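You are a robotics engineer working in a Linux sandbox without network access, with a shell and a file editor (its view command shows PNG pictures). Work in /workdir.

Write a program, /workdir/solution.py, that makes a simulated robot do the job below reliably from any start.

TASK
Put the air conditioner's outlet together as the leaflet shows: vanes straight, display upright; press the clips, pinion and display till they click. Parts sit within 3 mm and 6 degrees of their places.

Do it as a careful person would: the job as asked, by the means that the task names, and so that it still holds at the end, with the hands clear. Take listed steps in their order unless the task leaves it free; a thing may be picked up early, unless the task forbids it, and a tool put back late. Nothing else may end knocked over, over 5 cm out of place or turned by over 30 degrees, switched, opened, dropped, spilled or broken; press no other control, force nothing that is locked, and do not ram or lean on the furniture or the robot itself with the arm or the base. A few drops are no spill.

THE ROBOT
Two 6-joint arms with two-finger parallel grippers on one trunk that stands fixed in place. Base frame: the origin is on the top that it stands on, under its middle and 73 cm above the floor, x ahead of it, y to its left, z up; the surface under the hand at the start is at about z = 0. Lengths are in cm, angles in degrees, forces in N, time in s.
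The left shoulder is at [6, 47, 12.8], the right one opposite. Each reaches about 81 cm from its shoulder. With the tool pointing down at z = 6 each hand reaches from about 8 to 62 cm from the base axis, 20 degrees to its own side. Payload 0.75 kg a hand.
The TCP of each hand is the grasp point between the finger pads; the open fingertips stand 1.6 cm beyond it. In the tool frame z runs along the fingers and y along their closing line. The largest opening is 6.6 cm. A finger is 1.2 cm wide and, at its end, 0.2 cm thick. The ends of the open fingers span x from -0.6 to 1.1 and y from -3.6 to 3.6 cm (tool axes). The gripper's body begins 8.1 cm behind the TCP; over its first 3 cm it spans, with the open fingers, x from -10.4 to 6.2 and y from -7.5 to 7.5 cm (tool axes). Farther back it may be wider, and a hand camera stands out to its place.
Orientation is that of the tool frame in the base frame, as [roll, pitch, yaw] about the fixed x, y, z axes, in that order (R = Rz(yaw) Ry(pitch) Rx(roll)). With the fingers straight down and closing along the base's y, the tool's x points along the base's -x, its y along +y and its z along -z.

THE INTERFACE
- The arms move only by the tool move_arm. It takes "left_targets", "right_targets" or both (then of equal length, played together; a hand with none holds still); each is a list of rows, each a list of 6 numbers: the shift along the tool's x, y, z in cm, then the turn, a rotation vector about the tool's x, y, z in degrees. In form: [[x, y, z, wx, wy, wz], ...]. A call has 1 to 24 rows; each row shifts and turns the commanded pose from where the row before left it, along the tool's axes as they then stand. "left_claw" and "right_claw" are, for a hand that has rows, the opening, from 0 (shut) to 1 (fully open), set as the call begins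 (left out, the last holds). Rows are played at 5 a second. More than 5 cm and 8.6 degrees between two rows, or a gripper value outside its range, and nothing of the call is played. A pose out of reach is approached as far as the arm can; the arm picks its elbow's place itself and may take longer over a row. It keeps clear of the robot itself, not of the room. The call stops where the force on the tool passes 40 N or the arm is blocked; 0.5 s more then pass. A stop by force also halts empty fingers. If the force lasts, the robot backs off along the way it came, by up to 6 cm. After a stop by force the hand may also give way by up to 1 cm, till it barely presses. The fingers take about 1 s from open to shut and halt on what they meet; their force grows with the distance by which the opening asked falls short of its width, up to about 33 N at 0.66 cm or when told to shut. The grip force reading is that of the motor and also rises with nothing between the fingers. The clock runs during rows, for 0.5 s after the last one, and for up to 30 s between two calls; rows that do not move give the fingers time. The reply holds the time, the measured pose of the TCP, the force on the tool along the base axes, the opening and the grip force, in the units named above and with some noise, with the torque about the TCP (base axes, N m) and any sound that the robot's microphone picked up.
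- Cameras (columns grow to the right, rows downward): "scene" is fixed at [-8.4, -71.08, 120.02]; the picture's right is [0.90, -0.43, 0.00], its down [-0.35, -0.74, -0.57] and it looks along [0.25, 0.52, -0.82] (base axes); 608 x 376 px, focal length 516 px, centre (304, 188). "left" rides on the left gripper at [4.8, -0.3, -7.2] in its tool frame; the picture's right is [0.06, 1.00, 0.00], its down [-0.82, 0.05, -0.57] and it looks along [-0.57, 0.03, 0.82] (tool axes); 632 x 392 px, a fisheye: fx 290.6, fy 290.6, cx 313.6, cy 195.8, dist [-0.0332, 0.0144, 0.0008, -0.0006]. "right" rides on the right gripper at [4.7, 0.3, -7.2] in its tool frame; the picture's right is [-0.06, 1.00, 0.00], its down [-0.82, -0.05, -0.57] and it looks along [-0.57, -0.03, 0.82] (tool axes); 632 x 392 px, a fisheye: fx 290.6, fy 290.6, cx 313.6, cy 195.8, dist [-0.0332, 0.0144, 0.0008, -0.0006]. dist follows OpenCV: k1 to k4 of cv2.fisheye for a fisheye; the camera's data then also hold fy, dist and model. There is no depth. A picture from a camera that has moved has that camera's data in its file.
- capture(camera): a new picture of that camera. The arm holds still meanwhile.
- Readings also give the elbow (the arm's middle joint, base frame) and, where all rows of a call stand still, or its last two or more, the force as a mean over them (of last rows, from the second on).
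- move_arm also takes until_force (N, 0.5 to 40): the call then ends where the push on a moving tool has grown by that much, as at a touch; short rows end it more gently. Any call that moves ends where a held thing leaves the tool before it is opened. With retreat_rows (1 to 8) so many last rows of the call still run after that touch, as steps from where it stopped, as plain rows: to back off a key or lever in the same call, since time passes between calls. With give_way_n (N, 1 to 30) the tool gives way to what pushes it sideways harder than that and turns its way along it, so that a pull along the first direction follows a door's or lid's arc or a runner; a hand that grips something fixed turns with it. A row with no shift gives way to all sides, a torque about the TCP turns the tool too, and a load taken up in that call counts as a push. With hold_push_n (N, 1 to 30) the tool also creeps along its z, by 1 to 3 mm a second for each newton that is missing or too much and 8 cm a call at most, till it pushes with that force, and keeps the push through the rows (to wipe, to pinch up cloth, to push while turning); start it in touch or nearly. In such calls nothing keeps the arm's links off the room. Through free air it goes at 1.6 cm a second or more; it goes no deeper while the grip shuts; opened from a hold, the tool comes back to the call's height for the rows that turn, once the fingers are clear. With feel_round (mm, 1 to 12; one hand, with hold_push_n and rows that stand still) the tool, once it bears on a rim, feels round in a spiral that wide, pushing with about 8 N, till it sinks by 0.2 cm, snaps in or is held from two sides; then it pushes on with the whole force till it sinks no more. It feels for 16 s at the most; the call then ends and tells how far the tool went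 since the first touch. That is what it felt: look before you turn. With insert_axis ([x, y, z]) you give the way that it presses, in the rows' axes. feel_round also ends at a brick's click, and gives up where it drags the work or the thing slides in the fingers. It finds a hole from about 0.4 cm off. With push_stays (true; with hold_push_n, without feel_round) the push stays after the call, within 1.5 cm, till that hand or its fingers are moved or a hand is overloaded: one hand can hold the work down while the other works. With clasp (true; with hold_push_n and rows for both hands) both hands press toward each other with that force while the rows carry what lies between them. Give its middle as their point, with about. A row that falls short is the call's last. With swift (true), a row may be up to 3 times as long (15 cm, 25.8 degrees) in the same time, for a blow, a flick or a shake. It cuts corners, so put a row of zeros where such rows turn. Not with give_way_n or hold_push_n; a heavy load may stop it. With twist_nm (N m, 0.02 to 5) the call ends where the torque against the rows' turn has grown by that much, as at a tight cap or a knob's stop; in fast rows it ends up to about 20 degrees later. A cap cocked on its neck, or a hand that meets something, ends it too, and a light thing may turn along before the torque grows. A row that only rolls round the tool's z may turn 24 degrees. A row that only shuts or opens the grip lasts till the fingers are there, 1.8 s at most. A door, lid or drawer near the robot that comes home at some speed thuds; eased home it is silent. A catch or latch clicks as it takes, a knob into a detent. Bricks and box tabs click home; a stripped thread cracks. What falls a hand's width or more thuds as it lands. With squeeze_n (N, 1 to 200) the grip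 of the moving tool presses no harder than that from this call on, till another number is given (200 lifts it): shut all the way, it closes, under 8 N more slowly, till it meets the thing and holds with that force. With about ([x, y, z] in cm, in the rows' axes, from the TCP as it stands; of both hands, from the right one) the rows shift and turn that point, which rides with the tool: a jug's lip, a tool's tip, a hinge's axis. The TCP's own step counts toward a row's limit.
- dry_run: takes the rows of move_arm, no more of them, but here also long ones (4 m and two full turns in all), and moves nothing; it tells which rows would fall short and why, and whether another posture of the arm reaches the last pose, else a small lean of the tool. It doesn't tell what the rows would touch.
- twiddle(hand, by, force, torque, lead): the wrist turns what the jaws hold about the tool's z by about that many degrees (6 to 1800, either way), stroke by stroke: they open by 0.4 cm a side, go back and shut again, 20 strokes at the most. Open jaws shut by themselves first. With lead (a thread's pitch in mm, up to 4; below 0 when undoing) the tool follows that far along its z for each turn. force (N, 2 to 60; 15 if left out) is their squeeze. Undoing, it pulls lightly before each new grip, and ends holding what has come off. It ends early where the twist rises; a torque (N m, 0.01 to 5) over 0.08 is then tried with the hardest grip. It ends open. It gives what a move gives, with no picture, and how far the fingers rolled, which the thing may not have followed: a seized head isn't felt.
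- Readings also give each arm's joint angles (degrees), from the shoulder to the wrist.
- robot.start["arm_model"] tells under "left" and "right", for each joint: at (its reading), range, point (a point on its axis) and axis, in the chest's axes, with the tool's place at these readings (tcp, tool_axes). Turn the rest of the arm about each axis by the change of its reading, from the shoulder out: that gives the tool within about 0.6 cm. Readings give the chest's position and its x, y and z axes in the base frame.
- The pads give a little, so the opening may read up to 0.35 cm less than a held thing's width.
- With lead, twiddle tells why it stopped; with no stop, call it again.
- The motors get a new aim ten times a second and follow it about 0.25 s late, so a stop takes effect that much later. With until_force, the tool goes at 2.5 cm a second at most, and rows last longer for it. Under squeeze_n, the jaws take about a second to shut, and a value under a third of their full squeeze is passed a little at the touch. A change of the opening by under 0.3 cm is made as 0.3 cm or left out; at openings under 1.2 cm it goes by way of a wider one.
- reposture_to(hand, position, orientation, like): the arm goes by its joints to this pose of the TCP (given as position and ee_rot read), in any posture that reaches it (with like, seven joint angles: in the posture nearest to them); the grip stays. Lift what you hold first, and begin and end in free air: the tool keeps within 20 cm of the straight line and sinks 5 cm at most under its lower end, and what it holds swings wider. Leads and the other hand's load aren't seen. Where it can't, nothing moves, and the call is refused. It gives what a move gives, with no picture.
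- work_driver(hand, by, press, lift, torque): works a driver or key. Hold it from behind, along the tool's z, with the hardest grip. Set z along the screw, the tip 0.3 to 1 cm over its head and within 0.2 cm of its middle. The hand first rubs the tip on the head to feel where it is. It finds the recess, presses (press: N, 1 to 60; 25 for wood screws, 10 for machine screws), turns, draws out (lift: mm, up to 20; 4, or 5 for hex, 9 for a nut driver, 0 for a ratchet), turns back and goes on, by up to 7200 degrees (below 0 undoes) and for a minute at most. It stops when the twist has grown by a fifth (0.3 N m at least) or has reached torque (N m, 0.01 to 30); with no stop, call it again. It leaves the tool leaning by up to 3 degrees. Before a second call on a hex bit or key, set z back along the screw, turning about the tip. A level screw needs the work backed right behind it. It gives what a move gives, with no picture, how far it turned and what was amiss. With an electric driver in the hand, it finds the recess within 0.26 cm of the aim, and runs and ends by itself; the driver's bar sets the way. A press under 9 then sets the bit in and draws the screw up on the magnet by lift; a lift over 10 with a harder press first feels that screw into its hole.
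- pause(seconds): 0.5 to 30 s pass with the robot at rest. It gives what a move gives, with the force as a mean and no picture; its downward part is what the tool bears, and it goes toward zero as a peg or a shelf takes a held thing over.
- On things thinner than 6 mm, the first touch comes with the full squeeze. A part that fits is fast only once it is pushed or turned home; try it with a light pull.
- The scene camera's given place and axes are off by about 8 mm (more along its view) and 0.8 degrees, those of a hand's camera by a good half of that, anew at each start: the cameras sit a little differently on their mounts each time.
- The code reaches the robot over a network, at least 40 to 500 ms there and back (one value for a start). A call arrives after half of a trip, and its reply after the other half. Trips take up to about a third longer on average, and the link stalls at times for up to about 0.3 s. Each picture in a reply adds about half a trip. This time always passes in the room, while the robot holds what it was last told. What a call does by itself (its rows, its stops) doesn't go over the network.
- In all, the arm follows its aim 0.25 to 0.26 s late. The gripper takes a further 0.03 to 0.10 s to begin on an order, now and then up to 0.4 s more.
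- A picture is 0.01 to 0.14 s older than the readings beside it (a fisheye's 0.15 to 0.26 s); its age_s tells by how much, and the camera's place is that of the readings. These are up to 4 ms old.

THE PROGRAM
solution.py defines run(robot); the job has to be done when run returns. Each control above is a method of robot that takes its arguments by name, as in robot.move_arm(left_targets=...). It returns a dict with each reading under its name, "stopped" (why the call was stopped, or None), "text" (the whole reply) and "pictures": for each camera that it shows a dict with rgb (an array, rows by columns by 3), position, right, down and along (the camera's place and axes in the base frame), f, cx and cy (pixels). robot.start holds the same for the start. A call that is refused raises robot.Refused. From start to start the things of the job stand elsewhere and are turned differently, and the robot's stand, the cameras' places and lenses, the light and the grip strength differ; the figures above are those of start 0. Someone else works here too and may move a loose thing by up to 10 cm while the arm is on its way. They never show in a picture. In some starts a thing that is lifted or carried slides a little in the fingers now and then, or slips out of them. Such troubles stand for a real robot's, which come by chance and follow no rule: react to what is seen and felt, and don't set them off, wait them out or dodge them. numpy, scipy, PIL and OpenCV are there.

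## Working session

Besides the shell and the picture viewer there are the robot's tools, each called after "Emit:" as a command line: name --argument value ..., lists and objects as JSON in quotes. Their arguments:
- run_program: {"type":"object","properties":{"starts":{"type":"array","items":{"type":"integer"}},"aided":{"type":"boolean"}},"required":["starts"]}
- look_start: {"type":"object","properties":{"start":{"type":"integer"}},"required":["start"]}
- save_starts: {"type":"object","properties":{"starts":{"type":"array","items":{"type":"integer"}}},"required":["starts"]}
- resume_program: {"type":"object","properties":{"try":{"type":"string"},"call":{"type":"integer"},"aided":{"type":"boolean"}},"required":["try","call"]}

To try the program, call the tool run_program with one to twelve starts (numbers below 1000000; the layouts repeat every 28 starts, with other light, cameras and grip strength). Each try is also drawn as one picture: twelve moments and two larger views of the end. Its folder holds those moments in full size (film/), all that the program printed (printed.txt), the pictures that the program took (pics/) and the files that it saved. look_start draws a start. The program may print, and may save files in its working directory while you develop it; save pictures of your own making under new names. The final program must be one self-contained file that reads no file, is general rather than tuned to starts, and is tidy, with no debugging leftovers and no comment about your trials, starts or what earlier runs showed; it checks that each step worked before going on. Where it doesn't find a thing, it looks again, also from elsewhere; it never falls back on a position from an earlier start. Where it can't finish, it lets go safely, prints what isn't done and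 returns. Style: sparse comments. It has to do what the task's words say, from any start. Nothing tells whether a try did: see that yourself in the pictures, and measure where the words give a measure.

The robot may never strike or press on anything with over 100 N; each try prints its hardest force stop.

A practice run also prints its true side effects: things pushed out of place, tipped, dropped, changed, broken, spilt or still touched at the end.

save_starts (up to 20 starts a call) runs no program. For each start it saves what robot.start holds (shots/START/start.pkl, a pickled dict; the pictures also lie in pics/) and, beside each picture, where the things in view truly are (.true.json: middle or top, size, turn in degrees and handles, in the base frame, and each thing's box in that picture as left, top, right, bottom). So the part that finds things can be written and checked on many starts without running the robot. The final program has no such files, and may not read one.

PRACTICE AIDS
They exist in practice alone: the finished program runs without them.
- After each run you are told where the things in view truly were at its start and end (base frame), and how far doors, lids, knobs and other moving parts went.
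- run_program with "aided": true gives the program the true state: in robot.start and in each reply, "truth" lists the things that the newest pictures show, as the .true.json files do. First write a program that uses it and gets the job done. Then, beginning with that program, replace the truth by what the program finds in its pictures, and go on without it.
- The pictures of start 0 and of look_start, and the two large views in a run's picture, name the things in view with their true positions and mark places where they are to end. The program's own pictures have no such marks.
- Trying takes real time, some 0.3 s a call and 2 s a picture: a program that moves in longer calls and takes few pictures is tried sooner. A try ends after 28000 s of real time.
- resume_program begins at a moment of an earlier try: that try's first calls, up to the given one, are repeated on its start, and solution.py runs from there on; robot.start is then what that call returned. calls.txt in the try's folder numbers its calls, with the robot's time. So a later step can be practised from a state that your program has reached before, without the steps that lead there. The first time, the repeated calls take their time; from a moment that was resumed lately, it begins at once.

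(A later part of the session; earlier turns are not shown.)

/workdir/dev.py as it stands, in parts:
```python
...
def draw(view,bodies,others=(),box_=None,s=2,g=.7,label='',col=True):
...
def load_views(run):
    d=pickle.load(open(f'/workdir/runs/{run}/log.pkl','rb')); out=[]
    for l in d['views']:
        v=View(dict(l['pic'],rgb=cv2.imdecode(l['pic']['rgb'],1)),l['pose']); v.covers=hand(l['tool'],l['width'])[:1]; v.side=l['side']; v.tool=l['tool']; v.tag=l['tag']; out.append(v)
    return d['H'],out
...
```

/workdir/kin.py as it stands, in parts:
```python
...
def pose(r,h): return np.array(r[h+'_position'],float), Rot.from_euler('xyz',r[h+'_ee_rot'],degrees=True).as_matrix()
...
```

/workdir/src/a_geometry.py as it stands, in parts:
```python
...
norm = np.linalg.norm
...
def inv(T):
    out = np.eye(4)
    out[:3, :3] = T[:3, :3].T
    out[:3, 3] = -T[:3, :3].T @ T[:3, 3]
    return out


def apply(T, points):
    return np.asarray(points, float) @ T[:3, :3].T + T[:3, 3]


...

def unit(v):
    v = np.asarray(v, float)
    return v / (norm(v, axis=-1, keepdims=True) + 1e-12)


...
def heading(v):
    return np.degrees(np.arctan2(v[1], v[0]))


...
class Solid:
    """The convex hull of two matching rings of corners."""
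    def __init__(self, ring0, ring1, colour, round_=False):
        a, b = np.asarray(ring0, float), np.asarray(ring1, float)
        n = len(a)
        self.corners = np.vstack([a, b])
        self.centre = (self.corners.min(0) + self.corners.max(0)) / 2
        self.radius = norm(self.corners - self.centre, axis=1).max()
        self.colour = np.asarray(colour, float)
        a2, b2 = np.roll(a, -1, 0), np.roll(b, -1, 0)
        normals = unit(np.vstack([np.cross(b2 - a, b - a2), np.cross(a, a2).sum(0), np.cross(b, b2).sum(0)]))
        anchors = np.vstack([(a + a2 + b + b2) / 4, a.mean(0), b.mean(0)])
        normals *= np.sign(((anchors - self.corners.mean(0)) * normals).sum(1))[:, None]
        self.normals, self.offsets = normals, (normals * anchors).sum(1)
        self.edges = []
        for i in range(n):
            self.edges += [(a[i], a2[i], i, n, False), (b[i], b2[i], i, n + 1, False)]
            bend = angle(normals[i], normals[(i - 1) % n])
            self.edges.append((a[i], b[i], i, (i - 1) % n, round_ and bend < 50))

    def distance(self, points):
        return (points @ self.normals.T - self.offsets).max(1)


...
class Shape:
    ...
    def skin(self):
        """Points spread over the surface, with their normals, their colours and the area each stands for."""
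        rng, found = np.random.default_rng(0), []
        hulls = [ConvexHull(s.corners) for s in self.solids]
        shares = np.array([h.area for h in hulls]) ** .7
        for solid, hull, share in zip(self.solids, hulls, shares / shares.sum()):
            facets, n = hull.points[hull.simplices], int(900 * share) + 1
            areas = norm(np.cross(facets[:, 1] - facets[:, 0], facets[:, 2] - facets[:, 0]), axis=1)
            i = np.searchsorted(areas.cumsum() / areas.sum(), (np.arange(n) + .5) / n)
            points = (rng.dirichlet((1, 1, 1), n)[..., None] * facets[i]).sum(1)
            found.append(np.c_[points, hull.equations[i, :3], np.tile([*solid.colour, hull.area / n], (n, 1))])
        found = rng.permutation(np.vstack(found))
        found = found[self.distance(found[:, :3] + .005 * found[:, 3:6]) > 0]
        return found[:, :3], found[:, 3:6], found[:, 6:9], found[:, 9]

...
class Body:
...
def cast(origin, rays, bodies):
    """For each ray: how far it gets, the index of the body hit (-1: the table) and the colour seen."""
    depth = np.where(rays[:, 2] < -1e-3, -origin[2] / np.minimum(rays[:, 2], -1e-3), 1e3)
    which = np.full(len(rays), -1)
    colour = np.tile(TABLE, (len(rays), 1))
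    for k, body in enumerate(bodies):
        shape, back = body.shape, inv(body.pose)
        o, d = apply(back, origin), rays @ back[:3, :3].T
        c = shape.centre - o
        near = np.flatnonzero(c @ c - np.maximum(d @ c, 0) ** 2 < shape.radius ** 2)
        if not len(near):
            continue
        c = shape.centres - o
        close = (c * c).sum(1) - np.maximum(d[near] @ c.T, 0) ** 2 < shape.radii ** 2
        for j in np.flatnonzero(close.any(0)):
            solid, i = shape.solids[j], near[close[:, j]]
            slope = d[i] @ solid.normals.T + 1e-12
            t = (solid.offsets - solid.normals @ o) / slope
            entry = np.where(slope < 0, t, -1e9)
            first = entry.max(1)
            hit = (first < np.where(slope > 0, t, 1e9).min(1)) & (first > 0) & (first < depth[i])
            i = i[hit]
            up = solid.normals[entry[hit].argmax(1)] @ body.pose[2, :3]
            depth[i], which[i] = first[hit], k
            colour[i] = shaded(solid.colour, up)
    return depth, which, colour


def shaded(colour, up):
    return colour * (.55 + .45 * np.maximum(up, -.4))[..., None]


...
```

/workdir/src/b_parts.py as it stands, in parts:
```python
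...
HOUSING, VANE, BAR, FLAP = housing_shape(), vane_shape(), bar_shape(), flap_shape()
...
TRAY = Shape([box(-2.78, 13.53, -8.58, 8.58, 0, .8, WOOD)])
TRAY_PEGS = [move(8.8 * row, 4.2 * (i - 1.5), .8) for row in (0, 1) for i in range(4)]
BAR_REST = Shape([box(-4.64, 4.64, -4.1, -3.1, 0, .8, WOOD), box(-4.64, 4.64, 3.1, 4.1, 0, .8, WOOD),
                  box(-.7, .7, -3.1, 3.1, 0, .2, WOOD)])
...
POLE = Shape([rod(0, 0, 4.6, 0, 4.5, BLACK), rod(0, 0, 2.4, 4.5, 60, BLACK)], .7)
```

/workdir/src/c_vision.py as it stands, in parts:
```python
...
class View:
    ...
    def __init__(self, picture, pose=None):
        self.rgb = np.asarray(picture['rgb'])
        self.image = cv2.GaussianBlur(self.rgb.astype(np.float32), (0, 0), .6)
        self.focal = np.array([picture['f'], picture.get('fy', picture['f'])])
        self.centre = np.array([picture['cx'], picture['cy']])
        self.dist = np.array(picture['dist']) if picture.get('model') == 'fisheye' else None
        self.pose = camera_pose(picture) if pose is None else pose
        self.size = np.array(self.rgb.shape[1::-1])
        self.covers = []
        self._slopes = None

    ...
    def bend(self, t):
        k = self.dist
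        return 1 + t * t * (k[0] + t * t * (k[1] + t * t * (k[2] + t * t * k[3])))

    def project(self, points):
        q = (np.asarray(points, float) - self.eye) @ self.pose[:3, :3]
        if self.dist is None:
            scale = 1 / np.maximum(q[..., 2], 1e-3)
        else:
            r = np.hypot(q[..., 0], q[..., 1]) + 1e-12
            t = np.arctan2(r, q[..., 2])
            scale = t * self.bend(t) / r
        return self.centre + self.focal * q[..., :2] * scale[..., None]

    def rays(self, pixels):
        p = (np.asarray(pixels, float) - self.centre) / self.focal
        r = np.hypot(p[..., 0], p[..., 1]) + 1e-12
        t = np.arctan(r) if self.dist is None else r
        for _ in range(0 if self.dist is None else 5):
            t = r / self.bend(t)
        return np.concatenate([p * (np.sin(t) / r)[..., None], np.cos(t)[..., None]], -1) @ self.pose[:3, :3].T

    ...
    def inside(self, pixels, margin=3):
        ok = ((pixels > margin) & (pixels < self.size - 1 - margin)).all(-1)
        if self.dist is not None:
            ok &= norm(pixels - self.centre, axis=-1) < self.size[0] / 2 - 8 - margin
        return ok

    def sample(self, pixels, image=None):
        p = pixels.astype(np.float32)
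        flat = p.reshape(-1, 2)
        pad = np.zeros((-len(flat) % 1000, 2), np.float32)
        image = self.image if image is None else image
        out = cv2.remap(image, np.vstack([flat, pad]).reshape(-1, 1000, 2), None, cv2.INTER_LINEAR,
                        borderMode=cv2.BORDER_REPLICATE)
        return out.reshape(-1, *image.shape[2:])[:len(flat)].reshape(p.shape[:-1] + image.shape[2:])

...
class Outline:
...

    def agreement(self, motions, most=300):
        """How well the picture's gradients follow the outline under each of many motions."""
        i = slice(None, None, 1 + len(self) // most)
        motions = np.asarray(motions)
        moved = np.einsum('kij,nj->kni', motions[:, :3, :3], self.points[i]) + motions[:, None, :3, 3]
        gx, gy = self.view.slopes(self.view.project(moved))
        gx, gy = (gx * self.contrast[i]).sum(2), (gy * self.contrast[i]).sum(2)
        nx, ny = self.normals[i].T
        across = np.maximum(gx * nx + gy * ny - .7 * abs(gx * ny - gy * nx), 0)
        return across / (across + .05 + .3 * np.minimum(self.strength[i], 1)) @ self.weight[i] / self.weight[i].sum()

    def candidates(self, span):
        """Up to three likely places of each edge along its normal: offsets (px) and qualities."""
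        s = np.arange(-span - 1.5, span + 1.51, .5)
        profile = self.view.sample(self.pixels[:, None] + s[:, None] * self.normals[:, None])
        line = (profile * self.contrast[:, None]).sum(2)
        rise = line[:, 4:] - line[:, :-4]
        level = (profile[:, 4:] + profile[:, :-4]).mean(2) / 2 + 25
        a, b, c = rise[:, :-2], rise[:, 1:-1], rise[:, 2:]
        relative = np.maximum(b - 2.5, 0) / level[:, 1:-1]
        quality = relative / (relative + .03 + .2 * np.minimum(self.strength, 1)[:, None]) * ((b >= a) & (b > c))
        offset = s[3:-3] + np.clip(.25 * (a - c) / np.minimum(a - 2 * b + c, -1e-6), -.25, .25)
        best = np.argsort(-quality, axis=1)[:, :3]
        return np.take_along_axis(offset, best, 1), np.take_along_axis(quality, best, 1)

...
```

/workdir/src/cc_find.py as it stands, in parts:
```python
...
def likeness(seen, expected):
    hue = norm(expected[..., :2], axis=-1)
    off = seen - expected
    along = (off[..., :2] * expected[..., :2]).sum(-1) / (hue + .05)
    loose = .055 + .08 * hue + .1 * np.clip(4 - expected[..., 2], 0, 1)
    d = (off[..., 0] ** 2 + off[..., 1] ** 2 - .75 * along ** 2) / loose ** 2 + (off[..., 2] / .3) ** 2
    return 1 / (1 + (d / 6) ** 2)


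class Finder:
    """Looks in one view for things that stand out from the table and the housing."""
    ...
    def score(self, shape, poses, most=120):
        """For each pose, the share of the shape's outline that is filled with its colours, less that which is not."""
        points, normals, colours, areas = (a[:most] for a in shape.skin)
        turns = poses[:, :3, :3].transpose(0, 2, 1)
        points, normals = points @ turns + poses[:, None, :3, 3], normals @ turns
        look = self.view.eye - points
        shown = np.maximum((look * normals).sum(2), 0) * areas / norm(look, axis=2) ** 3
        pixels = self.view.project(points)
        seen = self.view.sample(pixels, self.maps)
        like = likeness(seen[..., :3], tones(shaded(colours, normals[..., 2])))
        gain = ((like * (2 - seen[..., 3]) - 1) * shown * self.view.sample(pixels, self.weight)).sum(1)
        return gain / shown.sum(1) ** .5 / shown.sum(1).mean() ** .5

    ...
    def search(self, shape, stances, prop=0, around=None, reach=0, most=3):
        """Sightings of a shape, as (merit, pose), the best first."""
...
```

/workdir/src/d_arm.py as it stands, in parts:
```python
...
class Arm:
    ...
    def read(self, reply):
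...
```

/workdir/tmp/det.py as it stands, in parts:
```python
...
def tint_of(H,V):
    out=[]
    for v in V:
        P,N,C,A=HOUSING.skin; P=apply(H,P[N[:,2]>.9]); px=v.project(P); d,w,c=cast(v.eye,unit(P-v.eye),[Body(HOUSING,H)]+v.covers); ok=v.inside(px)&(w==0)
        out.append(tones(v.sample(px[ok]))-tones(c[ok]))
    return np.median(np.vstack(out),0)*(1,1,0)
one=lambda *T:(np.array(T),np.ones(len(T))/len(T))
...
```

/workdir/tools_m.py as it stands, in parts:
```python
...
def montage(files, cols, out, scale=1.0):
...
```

View /workdir/tmp/m2.png

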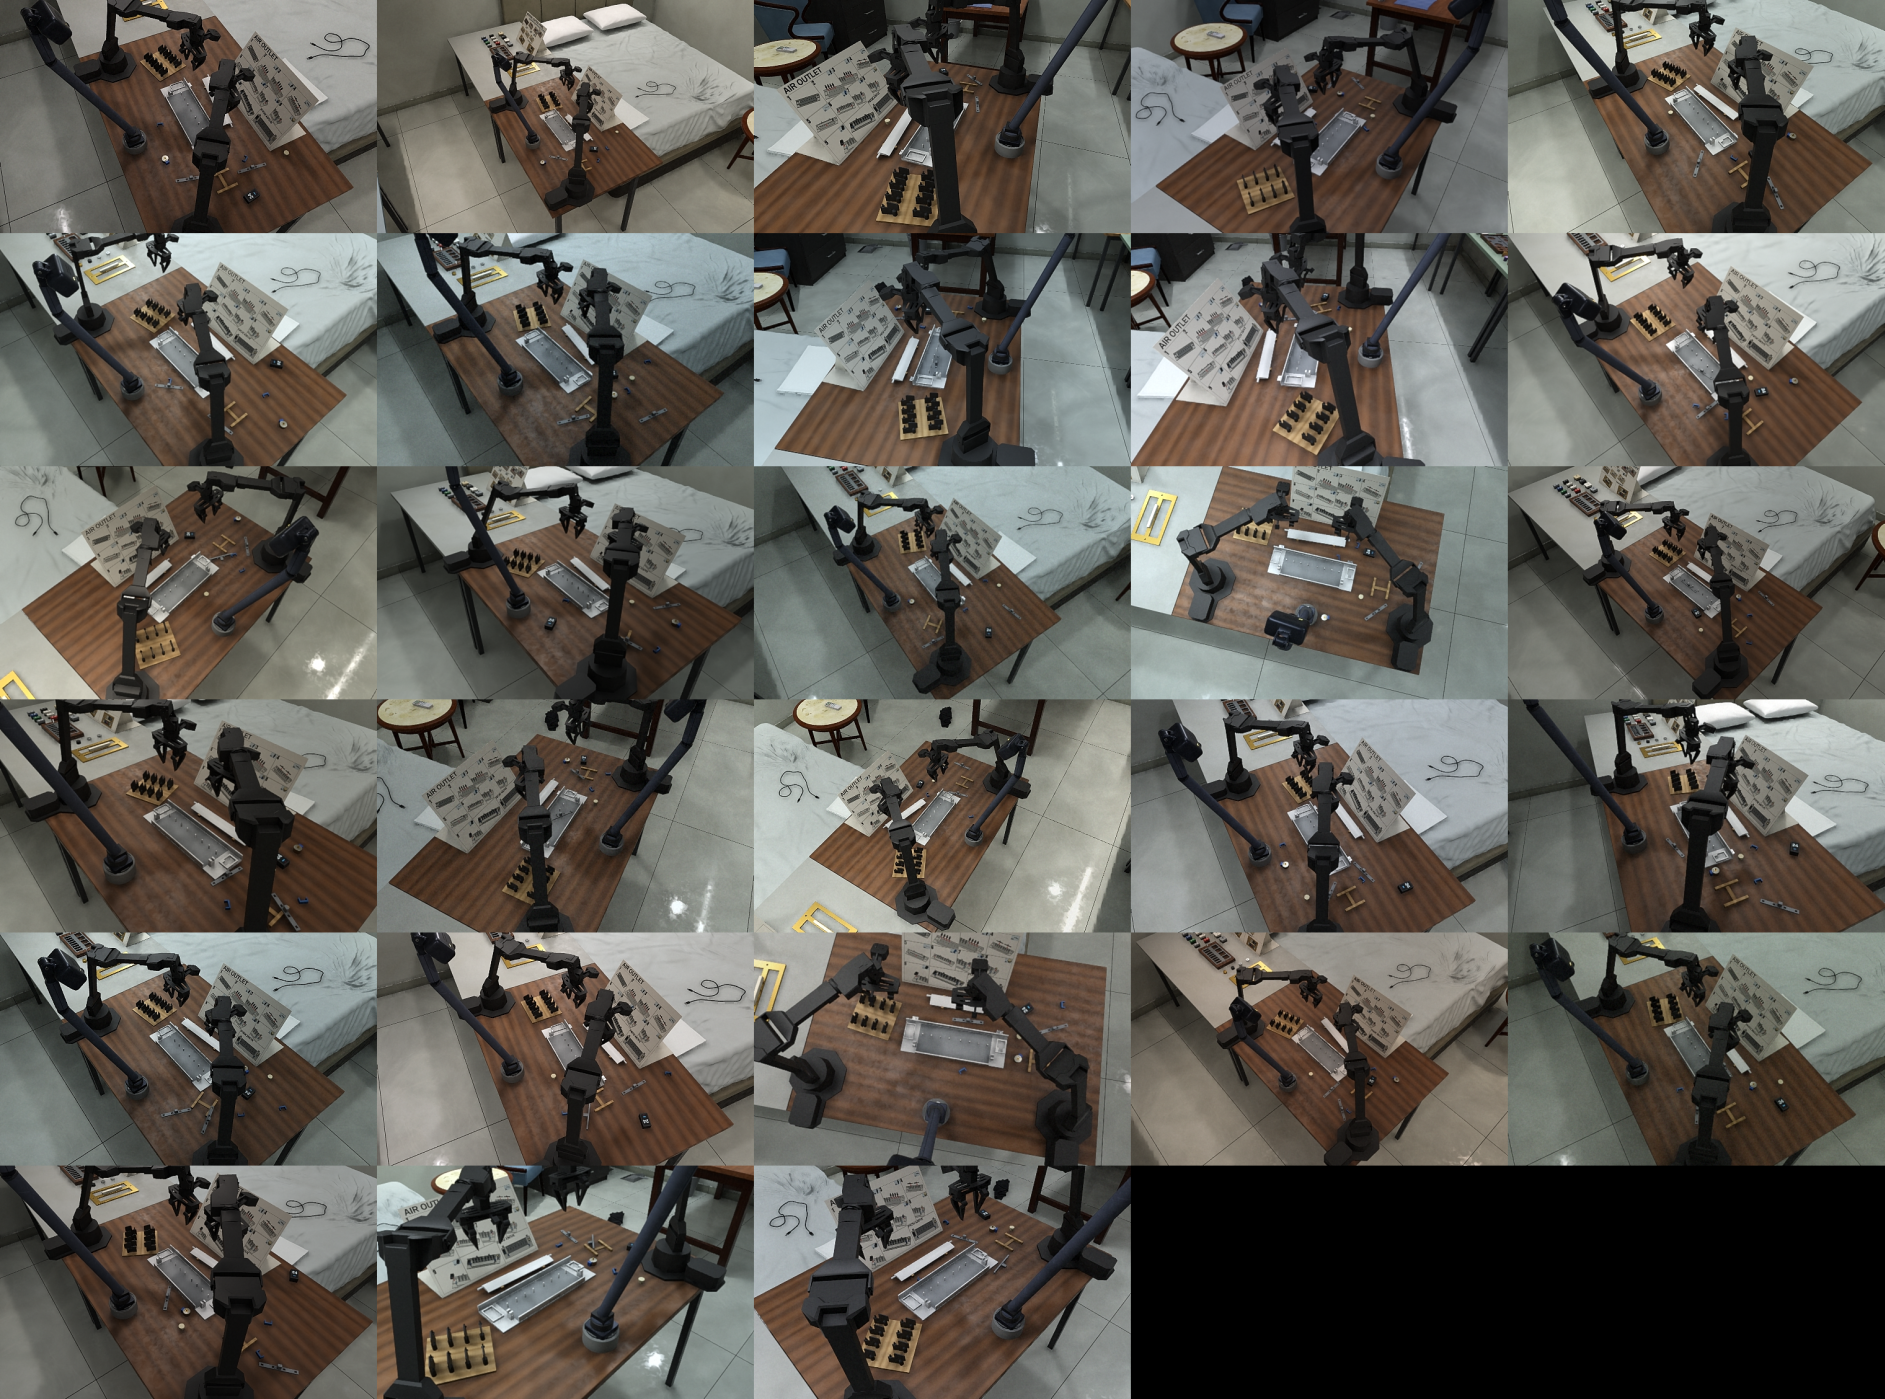

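```bash
cd /workdir && export OMP_NUM_THREADS=1 OPENBLAS_NUM_THREADS=1 && mv src/e_bench.py src/f_bench.py && mv src/d_arm.py src/e_arm.py && mv src/cc_find.py src/d_find.py && python3 tmp/det.py 9
```

```text
Traceback (most recent call last):
  File "/workdir/tmp/det.py", line 12, in <module>
    s=int(sys.argv[1]); H,V=load_views(f'016_start{s}'); tints={h:tint_of(H,[v for v in V if v.side==h]) for h in ('left','right')}; print(tints)
                                                                  ~~~~~~~^^^^^^^^^^^^^^^^^^^^^^^^^^^^^^^
  File "/workdir/tmp/det.py", line 6, in tint_of
    out.append(tones(v.sample(px[ok]))-tones(c[ok]))
                     ~~~~~~~~^^^^^^^^
  File "/workdir/src/c_vision.py", line 60, in sample
    out = cv2.remap(image, np.vstack([flat, pad]).reshape(-1, 1000, 2), None, cv2.INTER_LINEAR,
cv2.error: OpenCV(4.12.0) /io/opencv/modules/imgproc/src/imgwarp.cpp:1703: error: (-215:Assertion failed) !_map1.empty() in function 'remap'
```

```bash
cd /workdir && export OMP_NUM_THREADS=1 OPENBLAS_NUM_THREADS=1 && sed -i 's/pad = np.zeros((-len(flat) % 1000, 2), np.float32)/pad = np.zeros((1000 - len(flat) % 1000, 2), np.float32)/' src/c_vision.py && python3 tmp/det.py 9
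```

```text
{'left': array([-0.01, -0.01, -0.  ]), 'right': array([-0.02, -0.  ,  0.  ])}
0 flap [0.82 0.93 0.98 0.63] [45.34 -0.71  0.42] -2 2
0 pinion [0.2  0.35 0.56 1.  ] [ 44.49 -13.94   0.87] 63 0
0 clip [0.63 0.96 0.66 1.  ] [ 14.87 -18.57   0.45] 134 90
0 bar [0.83 0.88 0.94 0.96] [ 18.06 -22.51   1.47] -86 4
0 bar [0.27 0.33 0.8  1.  ] [ 5.71 -1.78  4.2 ] -2 29
0 bar [0.22 0.24 0.93 1.  ] [ -5.89 -17.08   2.58] 2 28
   t 0.15 3.77
1 flap [0.54 0.55 0.98 0.83] [ -8.12 -18.38   1.11] -177 6
1 flap [0.27 0.31 0.86 0.9 ] [25.31  6.47  1.88] -2 5
1 rest [0.89 0.97 0.92 1.  ] [ 29.16 -37.     0.2 ] -177 1
1 display [0.22 0.39 0.58 0.76] [ 42.46 -28.56   1.11] 88 0
1 display [0.2  0.36 0.55 0.7 ] [ 5.01 -4.49  1.14] -89 0
1 clip [0.53 0.95 0.55 1.  ] [ 22.36 -29.68   0.52] 53 90
1 bar [0.82 0.88 0.94 1.  ] [ 18.15 -22.41   1.3 ] 94 3
1 bar [0.82 0.85 0.96 1.  ] [26.49 -6.98  2.22] 16 8
1 bar [0.26 0.3  0.85 1.  ] [ -5.89 -25.87   1.64] -178 21
   t 0.09 4.00
2 flap [0.96 0.99 0.99 0.69] [43.95 -0.76  1.2 ] 1 1
2 flap [0.33 0.46 0.71 0.71] [41.31 -9.16  3.95] -165 14
2 rest [0.21 0.26 0.81 0.71] [24.24 26.53  0.41] 2 0
2 display [0.6  0.87 0.69 1.  ] [ 42.   -29.84   1.06] -25 1
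2 motor [0.75 0.96 0.78 1.  ] [ 57.13 -34.34   1.43] -43 0
2 pinion [0.74 0.86 0.86 1.  ] [ 42.53 -21.99   0.81] -62 0
2 pinion [0.35 0.43 0.81 0.75] [33.21 17.75  0.83] -140 0
2 clip [0.82 0.95 0.87 0.69] [ 14.98 -18.57   0.59] 134 90
2 bar [0.8  0.82 0.97 1.  ] [26.78 -6.51  2.08] -163 1
2 bar [0.18 0.21 0.84 0.93] [ 24.26 -18.16   2.89] 148 14
2 bar [0.16 0.18 0.89 0.78] [ 26.   -19.99   2.89] 119 18
   t 0.11 5.75
3 flap [0.97 0.98 0.99 1.  ] [43.82 -0.9   1.35] 0 1
3 flap [0.17 0.27 0.63 1.  ] [42.15 16.25  3.  ] 179 8
3 pinion [0.5  1.   0.98 0.35] [ 42.64 -21.84   0.84] 84 0
3 pinion [0.29 0.36 0.81 1.  ] [40.67 25.94  0.82] -51 0
3 bar [0.45 0.5  0.89 0.98] [34.63 -5.52  3.48] -177 16
3 bar [0.33 0.36 0.9  1.  ] [41.41 -8.77  2.88] -179 27
3 bar [0.16 0.16 0.98 0.94] [30.03 -7.84  2.44] 54 12
   t 0.15 3.46
4 flap [0.69 0.88 0.99 0.55] [44.12 -0.91  0.9 ] -1 2
4 flap [0.24 0.4  0.92 0.46] [42.22 -0.76  1.07] 8 3
4 flap [0.22 0.39 0.56 0.74] [43.99 -6.97  1.01] 1 2
4 display [0.69 0.87 0.78 0.93] [ 42.19 -29.9    1.03] -25 1
4 motor [0.76 0.92 0.83 1.  ] [ 57.39 -34.41   1.42] -42 0
4 pinion [0.8  0.84 0.95 1.  ] [ 42.71 -22.03   0.82] -159 0
4 pinion [0.21 0.34 0.63 1.  ] [ 45.01 -14.05   0.85] -126 0
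4 bar [0.82 0.86 0.95 1.  ] [27.15 -7.08  2.86] 17 4
4 bar [0.45 0.48 0.93 0.84] [ 34.99 -11.47   3.2 ] -179 16
   t 0.13 4.49
5 flap [0.92 0.94 0.98 0.75] [44.44 -0.51  0.72] -0 1
5 flap [0.56 0.62 0.9  0.89] [ 51.13 -61.3    1.21] -86 2
5 flap [0.35 0.56 0.62 0.9 ] [43.79 -8.27  1.37] 3 3
5 rest [0.93 0.96 0.96 1.  ] [ 29.08 -37.05   0.11] 3 1
5 display [0.59 0.87 0.68 1.  ] [ 41.98 -30.03   1.08] -25 0
5 motor [0.71 0.96 0.74 0.73] [ 57.15 -34.62   1.39] -42 0
5 pinion [0.62 0.77 0.8  1.  ] [ 42.51 -22.22   0.8 ] -99 0
5 pinion [0.27 0.41 0.66 0.73] [ 6.01 -2.71  0.84] 64 0
5 clip [0.71 0.94 0.75 1.  ] [ 22.47 -29.7    0.56] 57 90
5 bar [0.31 0.41 0.74 1.  ] [ 17.74 -22.59   1.94] -41 97
5 bar [0.16 0.27 0.62 1.  ] [42.51 -7.99  1.41] -178 23
   t 0.12 5.36
6 flap [0.93 0.94 0.99 1.  ] [43.96 -0.54  1.05] 1 1
6 flap [0.69 0.72 0.97 1.  ] [43.62 -2.11  2.13] -0 1
6 flap [0.56 0.61 0.92 0.85] [ 62.71 -60.91   1.02] -85 3
6 display [0.71 0.97 0.73 0.94] [ 42.24 -29.96   1.  ] -25 0
6 motor [0.77 0.92 0.84 1.  ] [ 57.37 -34.56   1.44] -43 0
6 pinion [0.81 0.85 0.95 1.  ] [ 42.75 -22.18   0.82] -66 0
6 pinion [0.16 0.25 0.63 1.  ] [ 44.88 -13.99   0.88] -2 0
6 bar [0.35 0.43 0.94 0.61] [ 35.28 -10.66   1.77] 3 7
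   t 0.11 4.52
7 flap [0.47 0.56 0.83 0.76] [ 51.16 -61.13   2.39] -91 12
7 flap [0.3  0.35 0.86 0.7 ] [ 66.75 -61.33   0.98] -87 2
7 display [0.53 0.89 0.59 0.84] [ 42.21 -30.05   1.06] -26 0
7 motor [0.34 0.98 0.72 0.34] [ 57.43 -34.67   1.49] -43 0
7 pinion [0.68 0.75 0.92 1.  ] [ 42.74 -22.28   0.83] -74 0
7 bar [0.47 0.54 0.87 1.  ] [ 63.05 -58.77   3.38] -92 29
7 bar [0.27 0.29 0.91 1.  ] [ 47.08 -59.9    2.24] -87 29
   t 0.08 3.84
8 flap [0.51 0.57 0.9  0.92] [ 54.67 -62.13   0.47] -88 1
8 rest [0.78 0.84 0.94 1.  ] [ 28.96 -36.97   0.26] 3 2
8 motor [0.76 0.96 0.79 1.  ] [ 57.02 -34.75   1.43] -36 1
8 clip [0.58 0.92 0.63 1.  ] [ 22.46 -29.78   0.54] 56 90
8 bar [0.31 0.37 0.84 1.  ] [ 55.84 -59.22   2.73] -90 26
8 bar [0.3  0.91 0.97 0.24] [27.23 -7.5   2.2 ] 9 6
8 bar [0.27 0.37 0.73 0.95] [ 24.69 -22.89   2.84] 112 13
   t 0.10 4.21
9 flap [0.98 1.   0.98 0.87] [43.58 -0.9   1.45] -1 1
9 flap [0.83 0.85 0.98 0.86] [44.77 -0.04  0.71] -0 2
9 flap [0.53 0.67 0.79 0.97] [43.96 -7.13  1.26] 1 1
9 rest [0.39 0.86 0.97 0.32] [ 28.93 -37.28   0.38] -177 0
9 rest [0.39 0.86 0.97 0.32] [ 28.91 -37.27   0.39] -177 0
9 rest [0.19 0.32 0.77 0.55] [24.36 26.98  0.3 ] 9 1
9 display [0.58 0.87 0.67 1.  ] [ 41.85 -29.64   1.03] -26 0
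9 display [0.22 0.25 0.88 1.  ] [30.4  31.07  1.06] 104 0
9 pinion [0.69 0.88 0.79 1.  ] [ 42.28 -21.76   0.81] -148 0
9 pinion [0.17 0.26 0.65 1.  ] [30.66 23.78  0.86] -75 0
9 pinion [0.15 0.22 0.68 1.  ] [24.32 23.64  0.82] -77 0
9 bar [0.62 0.66 0.94 1.  ] [ 33.58 -10.51   3.57] -177 127
9 bar [0.32 0.36 0.89 0.91] [26.64 -7.51  1.7 ] 149 98
   t 0.17 6.28
10 flap [0.49 0.83 0.98 0.42] [44.43 -0.56  1.14] 5 3
10 flap [0.17 0.36 0.77 0.43] [37.67  0.94  3.97] 145 12
10 rest [0.22 0.29 0.79 0.79] [28.24 24.21  0.36] -85 0
10 display [0.25 0.31 0.82 0.92] [  1.99 -10.75   1.08] -121 0
10 motor [0.19 0.31 0.64 0.75] [41.7   5.75  1.5 ] 147 0
10 pinion [0.25 0.36 0.71 1.  ] [ 5.66 -2.43  0.88] -180 0
10 pinion [0.25 0.46 0.63 0.59] [22.48 24.2   0.85] -80 0
10 clip [0.61 0.89 0.69 1.  ] [ 14.87 -18.01   0.52] 131 90
10 bar [0.72 0.74 0.97 1.  ] [26.83 -6.17  1.86] -163 4
10 bar [0.62 0.74 0.84 0.99] [ 18.11 -22.31   1.37] -91 11
10 bar [0.27 0.3  0.92 1.  ] [ 5.61 -3.41  3.79] 179 21
   t 0.16 5.33
11 flap [0.95 0.96 0.99 1.  ] [43.87 -1.    1.19] -0 1
11 pinion [0.8  0.89 0.9  1.  ] [ 42.58 -21.36   0.81] -137 0
11 pinion [0.29 0.39 0.84 0.62] [49.63 17.89  0.85] 69 0
11 clip [0.61 0.87 0.7  0.95] [ 15.11 -18.11   0.57] 149 90
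11 bar [0.36 0.37 0.98 0.97] [24.   -3.39  3.42] -179 21
11 bar [0.35 0.39 0.9  0.74] [23.13  1.14  2.01] -4 13
11 bar [0.34 0.36 0.96 0.73] [23.36 -0.19  2.24] 6 14
   t 0.14 3.89
12 flap [0.68 0.69 0.97 0.99] [42.39 -1.    2.29] 10 9
12 flap [0.48 0.49 0.99 0.98] [38.85 56.26  1.41] 93 12
12 rest [0.15 0.18 0.88 1.  ] [24.43 33.19  0.36] -24 0
12 display [0.16 0.33 0.51 0.65] [20.52 24.11  1.14] 97 0
12 motor [0.17 0.43 0.64 0.42] [21.21 23.32  1.46] 80 0
12 pinion [0.22 0.36 0.62 1.  ] [44.24 12.26  0.89] 98 0
12 bar [0.31 0.51 0.59 0.96] [ 5.74 -2.51  1.44] 43 98
   t 0.11 5.29
13 flap [0.64 0.65 1.   0.78] [42.22 55.7   2.94] 89 7
13 rest [0.19 0.24 0.79 0.76] [26.09 34.99  0.4 ] -46 0
13 rest [0.19 0.22 0.83 0.74] [22.94 28.87  0.39] 160 0
13 rest [0.17 0.21 0.83 0.74] [22.92 28.83  0.4 ] 160 0
13 bar [0.51 0.53 0.97 1.  ] [26.54 -2.28  2.97] -165 12
13 bar [0.5  0.54 0.93 1.  ] [24.34  2.07  4.  ] -147 113
   t 0.11 4.25
14 flap [0.94 0.94 0.99 0.86] [44.57 -0.79  0.83] -0 1
14 flap [0.24 0.33 0.73 0.93] [41.4   1.05  2.34] 166 11
14 rest [0.81 0.95 0.87 0.69] [ 29.   -37.58   0.26] -174 0
14 rest [0.16 0.35 0.82 0.4 ] [23.75 27.09  0.39] 5 0
14 display [0.37 0.59 0.63 1.  ] [ 42.45 -30.04   0.91] -30 0
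14 display [0.17 0.31 0.55 1.  ] [31.33 29.86  1.05] -129 0
14 motor [0.23 0.33 0.7  0.83] [41.62 -5.14  1.54] 142 0
14 motor [0.19 0.35 0.55 1.  ] [ 43.24 -29.03   1.7 ] 118 1
14 pinion [0.68 0.88 0.77 1.  ] [ 42.29 -21.49   0.78] 178 0
14 bar [0.74 0.79 0.93 1.  ] [25.75 -4.94  3.61] -160 8
14 bar [0.37 0.4  0.92 0.95] [34.87 -5.4   1.73] -151 102
   t 0.20 6.93
```

```bash
cd /workdir && export OMP_NUM_THREADS=1 OPENBLAS_NUM_THREADS=1 && python3 -m cProfile -s tottime tmp/det.py 13 | grep -A22 "tottime" | cut -c1-150
```

```text
   ncalls  tottime  percall  cumtime  percall filename:lineno(function)
     1152   19.918    0.017   19.918    0.017 {built-in method numpy._core._multiarray_umath.c_einsum}
   160434   13.030    0.000   13.030    0.000 {method 'reduce' of 'numpy.ufunc' objects}
    13879    9.561    0.001   11.138    0.001 c_vision.py:27(project)
     6202    5.641    0.001   10.271    0.002 a_geometry.py:215(cast)
     1152    3.988    0.003   38.546    0.033 c_vision.py:123(agreement)
     9653    3.606    0.000    3.606    0.000 {remap}
     2316    2.574    0.001   15.121    0.007 d_find.py:59(score)
     3000    2.234    0.001    5.205    0.002 d_find.py:11(likeness)
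    46104    2.205    0.000    2.205    0.000 c_vision.py:23(bend)
    29046    1.112    0.000    3.415    0.000 _linalg.py:2623(norm)
    27700    1.077    0.000    1.077    0.000 a_geometry.py:243(shaded)
     2702    1.046    0.000   11.923    0.004 c_vision.py:82(__init__)
     6445    0.939    0.000    1.606    0.000 c_vision.py:37(rays)
     2318    0.822    0.000    2.152    0.001 c_vision.py:134(candidates)
     3404    0.556    0.000    0.758    0.000 a_geometry.py:48(nudges)
    38944    0.485    0.000    0.485    0.000 {method 'astype' of 'numpy.ndarray' objects}
      642    0.370    0.001    0.934    0.001 d_find.py:85(guesses)
    16489    0.369    0.000    0.505    0.000 shape_base.py:220(vstack)
       15    0.353    0.024    1.939    0.129 d_find.py:23(__init__)
     3132    0.340    0.000    0.643    0.000 d_find.py:5(tones)
     6338    0.286    0.000    0.313    0.000 a_geometry.py:21(turn)
      384    0.283    0.001   55.809    0.145 c_vision.py:178(fit)
```

```bash
cd /workdir && export OMP_NUM_THREADS=1 OPENBLAS_NUM_THREADS=1 && python3 - <<'E'
p='src/a_geometry.py'; s=open(p).read()
s=s.replace('''def unit(v):''','''def dot(a, b):
    return sum(a[..., i] * b[..., i] for i in range(a.shape[-1]))


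def unit(v):''')
s=s.replace("return (points @ self.normals.T - self.offsets).max(1)","return (self.normals @ points.T - self.offsets[:, None]).max(0)")
a=s.index("        c = shape.centres - o\n"); b=s.index("def shaded")
s=s[:a]+'''        c = shape.centres - o
        close = c @ d[near].T > np.sqrt(np.maximum(dot(c, c) - shape.radii ** 2, 0))[:, None]
        close[dot(c, c) < shape.radii ** 2] = True
        for j in np.flatnonzero(close.any(1)):
            solid, i = shape.solids[j], near[close[j]]
            slope = solid.normals @ d[i].T + 1e-12
            t = (solid.offsets - solid.normals @ o)[:, None] / slope
            entry = np.where(slope < 0, t, -1e9)
            first = entry.max(0)
            hit = (first < np.where(slope > 0, t, 1e9).min(0)) & (first > 0) & (first < depth[i])
            i = i[hit]
            depth[i], which[i] = first[hit], k
            colour[i] = shaded(solid.colour, solid.normals @ body.pose[2, :3])[entry[:, hit].argmax(0)]
    return depth, which, colour


'''+s[b:]
open(p,'w').write(s)
p='src/c_vision.py'; s=open(p).read()
s=s.replace('''        k = self.dist
        return 1 + t * t * (k[0] + t * t * (k[1] + t * t * (k[2] + t * t * k[3])))''','''        k, t = self.dist, t * t
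        return 1 + t * (k[0] + t * (k[1] + t * (k[2] + t * k[3])))''')
a=s.index("    def project"); b=s.index("    def rays")
s=s[:a]+'''    def project(self, points):
        back = inv(self.pose)
        x, y, z = back[:3, :3] @ np.reshape(points, (-1, 3)).T + back[:3, 3:]
        r = np.sqrt(x * x + y * y) + 1e-12
        t = np.arctan2(r, z)
        pixels = self.centre[:, None] + self.focal[:, None] * (t * self.bend(t) / r) * (x, y)
        return pixels.T.reshape(*np.shape(points)[:-1], 2)

'''+s[b:]
s=s.replace('''        t = np.arctan(r) if self.dist is None else r
        for _ in range(0 if self.dist is None else 5):''','''        t = r
        for _ in range(5):''')
s=s.replace('''        ok = ((pixels > margin) & (pixels < self.size - 1 - margin)).all(-1)
        if self.dist is not None:
            ok &= norm(pixels - self.centre, axis=-1) < self.size[0] / 2 - 8 - margin
        return ok''','''        ok = ((pixels > margin) & (pixels < self.size - 1 - margin)).all(-1)
        return ok & (norm(pixels - self.centre, axis=-1) < self.size[0] / 2 - 8 - margin)''')
s=s.replace("np.array(picture['dist']) if picture.get('model') == 'fisheye' else None","np.array(picture['dist'])").replace("picture.get('fy', picture['f'])","picture['fy']")
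s=s.replace('''        motions = np.asarray(motions)
        moved = np.einsum('kij,nj->kni', motions[:, :3, :3], self.points[i]) + motions[:, None, :3, 3]''','''        moved = self.points[i] @ motions[:, :3, :3].transpose(0, 2, 1) + motions[:, None, :3, 3]''')
s=s.replace("gx, gy = (gx * self.contrast[i]).sum(2), (gy * self.contrast[i]).sum(2)","gx, gy = dot(gx, self.contrast[i]), dot(gy, self.contrast[i])")
s=s.replace("def agreement(self, motions, most=300)","def agreement(self, motions, most=200)")
s=s.replace("line = (profile * self.contrast[:, None]).sum(2)","line, light = dot(profile, self.contrast[:, None]), dot(profile, np.ones(3) / 3)")
s=s.replace("level = (profile[:, 4:] + profile[:, :-4]).mean(2) / 2 + 25","level = (light[:, 4:] + light[:, :-4]) / 2 + 25")
open(p,'w').write(s)
p='src/d_find.py'; s=open(p).read()
s=s.replace('''    hue = norm(expected[..., :2], axis=-1)''','''    hue = np.sqrt(dot(expected[..., :2], expected))''')
s=s.replace("along = (off[..., :2] * expected[..., :2]).sum(-1) / (hue + .05)","along = dot(off[..., :2], expected) / (hue + .05)")
s=s.replace("np.maximum((look * normals).sum(2), 0) * areas / norm(look, axis=2) ** 3","np.maximum(dot(look, normals), 0) * areas / dot(look, look) ** 1.5")
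open(p,'w').write(s)
E
python3 -m cProfile -s tottime tmp/det.py 13 | grep -A12 "tottime" | cut -c1-150
```

```text
   ncalls  tottime  percall  cumtime  percall filename:lineno(function)
     6202    4.511    0.001    6.325    0.001 a_geometry.py:219(cast)
    13879    3.605    0.000    4.815    0.000 c_vision.py:27(project)
     9653    3.361    0.000    3.361    0.000 {remap}
     1152    2.527    0.002   10.009    0.009 c_vision.py:119(agreement)
     2316    2.251    0.001    9.039    0.004 d_find.py:59(score)
   140488    2.010    0.000    2.010    0.000 a_geometry.py:69(<genexpr>)
    16489    1.634    0.000    1.748    0.000 shape_base.py:220(vstack)
   133323    1.300    0.000    1.300    0.000 {method 'reduce' of 'numpy.ufunc' objects}
    46104    1.282    0.000    1.282    0.000 c_vision.py:23(bend)
     3000    1.230    0.000    1.687    0.001 d_find.py:11(likeness)
     2702    0.972    0.000    8.700    0.003 c_vision.py:78(__init__)
    27698    0.932    0.000    0.932    0.000 a_geometry.py:247(shaded)
```

```bash
cd /workdir && export OMP_NUM_THREADS=1 OPENBLAS_NUM_THREADS=1 && python3 - <<'E'
p='src/a_geometry.py'; s=open(p).read()
s=s.replace('''    def distance(self, points):
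        return (self.normals @''','''    def moved(self, T):
        return Solid(*np.split(apply(T, self.corners), 2), self.colour, self.round)

    def distance(self, points):
        return (self.normals @''')
s=s.replace("self.colour = np.asarray(colour, float)","self.colour, self.round = np.asarray(colour, float), round_")
s=s.replace('''        found = found[self.distance(found[:, :3] + .005 * found[:, 3:6]) > 0]
''','''        found = found[self.distance(found[:, :3] + .005 * found[:, 3:6]) > 0]
''')
open(p,'w').write(s)
p='src/b_parts.py'; s=open(p).read()
s=s.replace("BAR_REST = ","FULL_TRAY = Shape(TRAY.solids + [s.moved(T) for T in TRAY_PEGS for s in VANE.solids[:4]], .3)\nBAR_REST = ")
open(p,'w').write(s)
E
cat > tmp/det2.py <<'E'
exec(open('/workdir/tmp/det.py').read().split("if __name__")[0])
ims=[]
for s in (1,7,9,10,13,16,21,27):
  H,V=load_views(f'016_start{s}'); tint=tint_of(H,[v for v in V if v.side=='left'])
  for v in V[-3:-1]:
    t=time.process_time(); F=Finder(v,tint,Body(HOUSING,H),[Body(POLE,I)]); r=F.search(FULL_TRAY,one(I),0,most=2)
    print(s,[(np.array([f[0],*f[2:]]),f[1][:3,3],round(heading(f[1][:3,0]))) for f in r],'%.1f'%(time.process_time()-t))
    ims.append(draw(v,[Body(FULL_TRAY,f[1]) for f in r[:1]],s=1,box_=(80,0,560,240),label=s))
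montage(ims,4,'tmp/m.png',1)
E
python3 tmp/det2.py
```

```text
1 [(array([0.1 , 0.18, 0.56, 0.99]), array([24.95, 32.61, -0.02]), -35)] 0.5
1 [(array([0.04, 0.13, 0.5 , 0.43]), array([23.69, 27.79, -0.02]), 99)] 0.4
7 [(array([0.01, 0.21, 0.75, 0.03]), array([ 2.51, 39.31,  0.  ]), 32)] 0.2
7 [(array([0.03, 0.22, 0.73, 0.15]), array([20.09, 28.85,  0.05]), 113)] 0.3
9 [(array([0.01, 0.18, 0.64, 0.06]), array([ 4.79, 43.81, -0.  ]), 12)] 0.2
9 [(array([0.05, 0.21, 0.64, 0.24]), array([17.79, 24.79,  0.06]), 93)] 0.3
10 [] 0.2
10 [] 0.1
13 [(array([0.17, 0.29, 0.59, 0.74]), array([37.26, 30.9 , -0.13]), 92)] 0.4
13 [] 0.1
16 [] 0.1
16 [(array([0.01, 0.23, 0.43, 0.1 ]), array([15.68, 32.17,  0.04]), -126)] 0.3
21 [] 0.1
21 [(array([0.03, 0.12, 0.59, 0.32]), array([18.23, 35.75, -0.  ]), -72)] 0.3
27 [(array([0.77, 0.88, 0.88, 0.98]), array([18.82, 25.31, -0.1 ]), 37)] 0.4
27 [] 0.1
```

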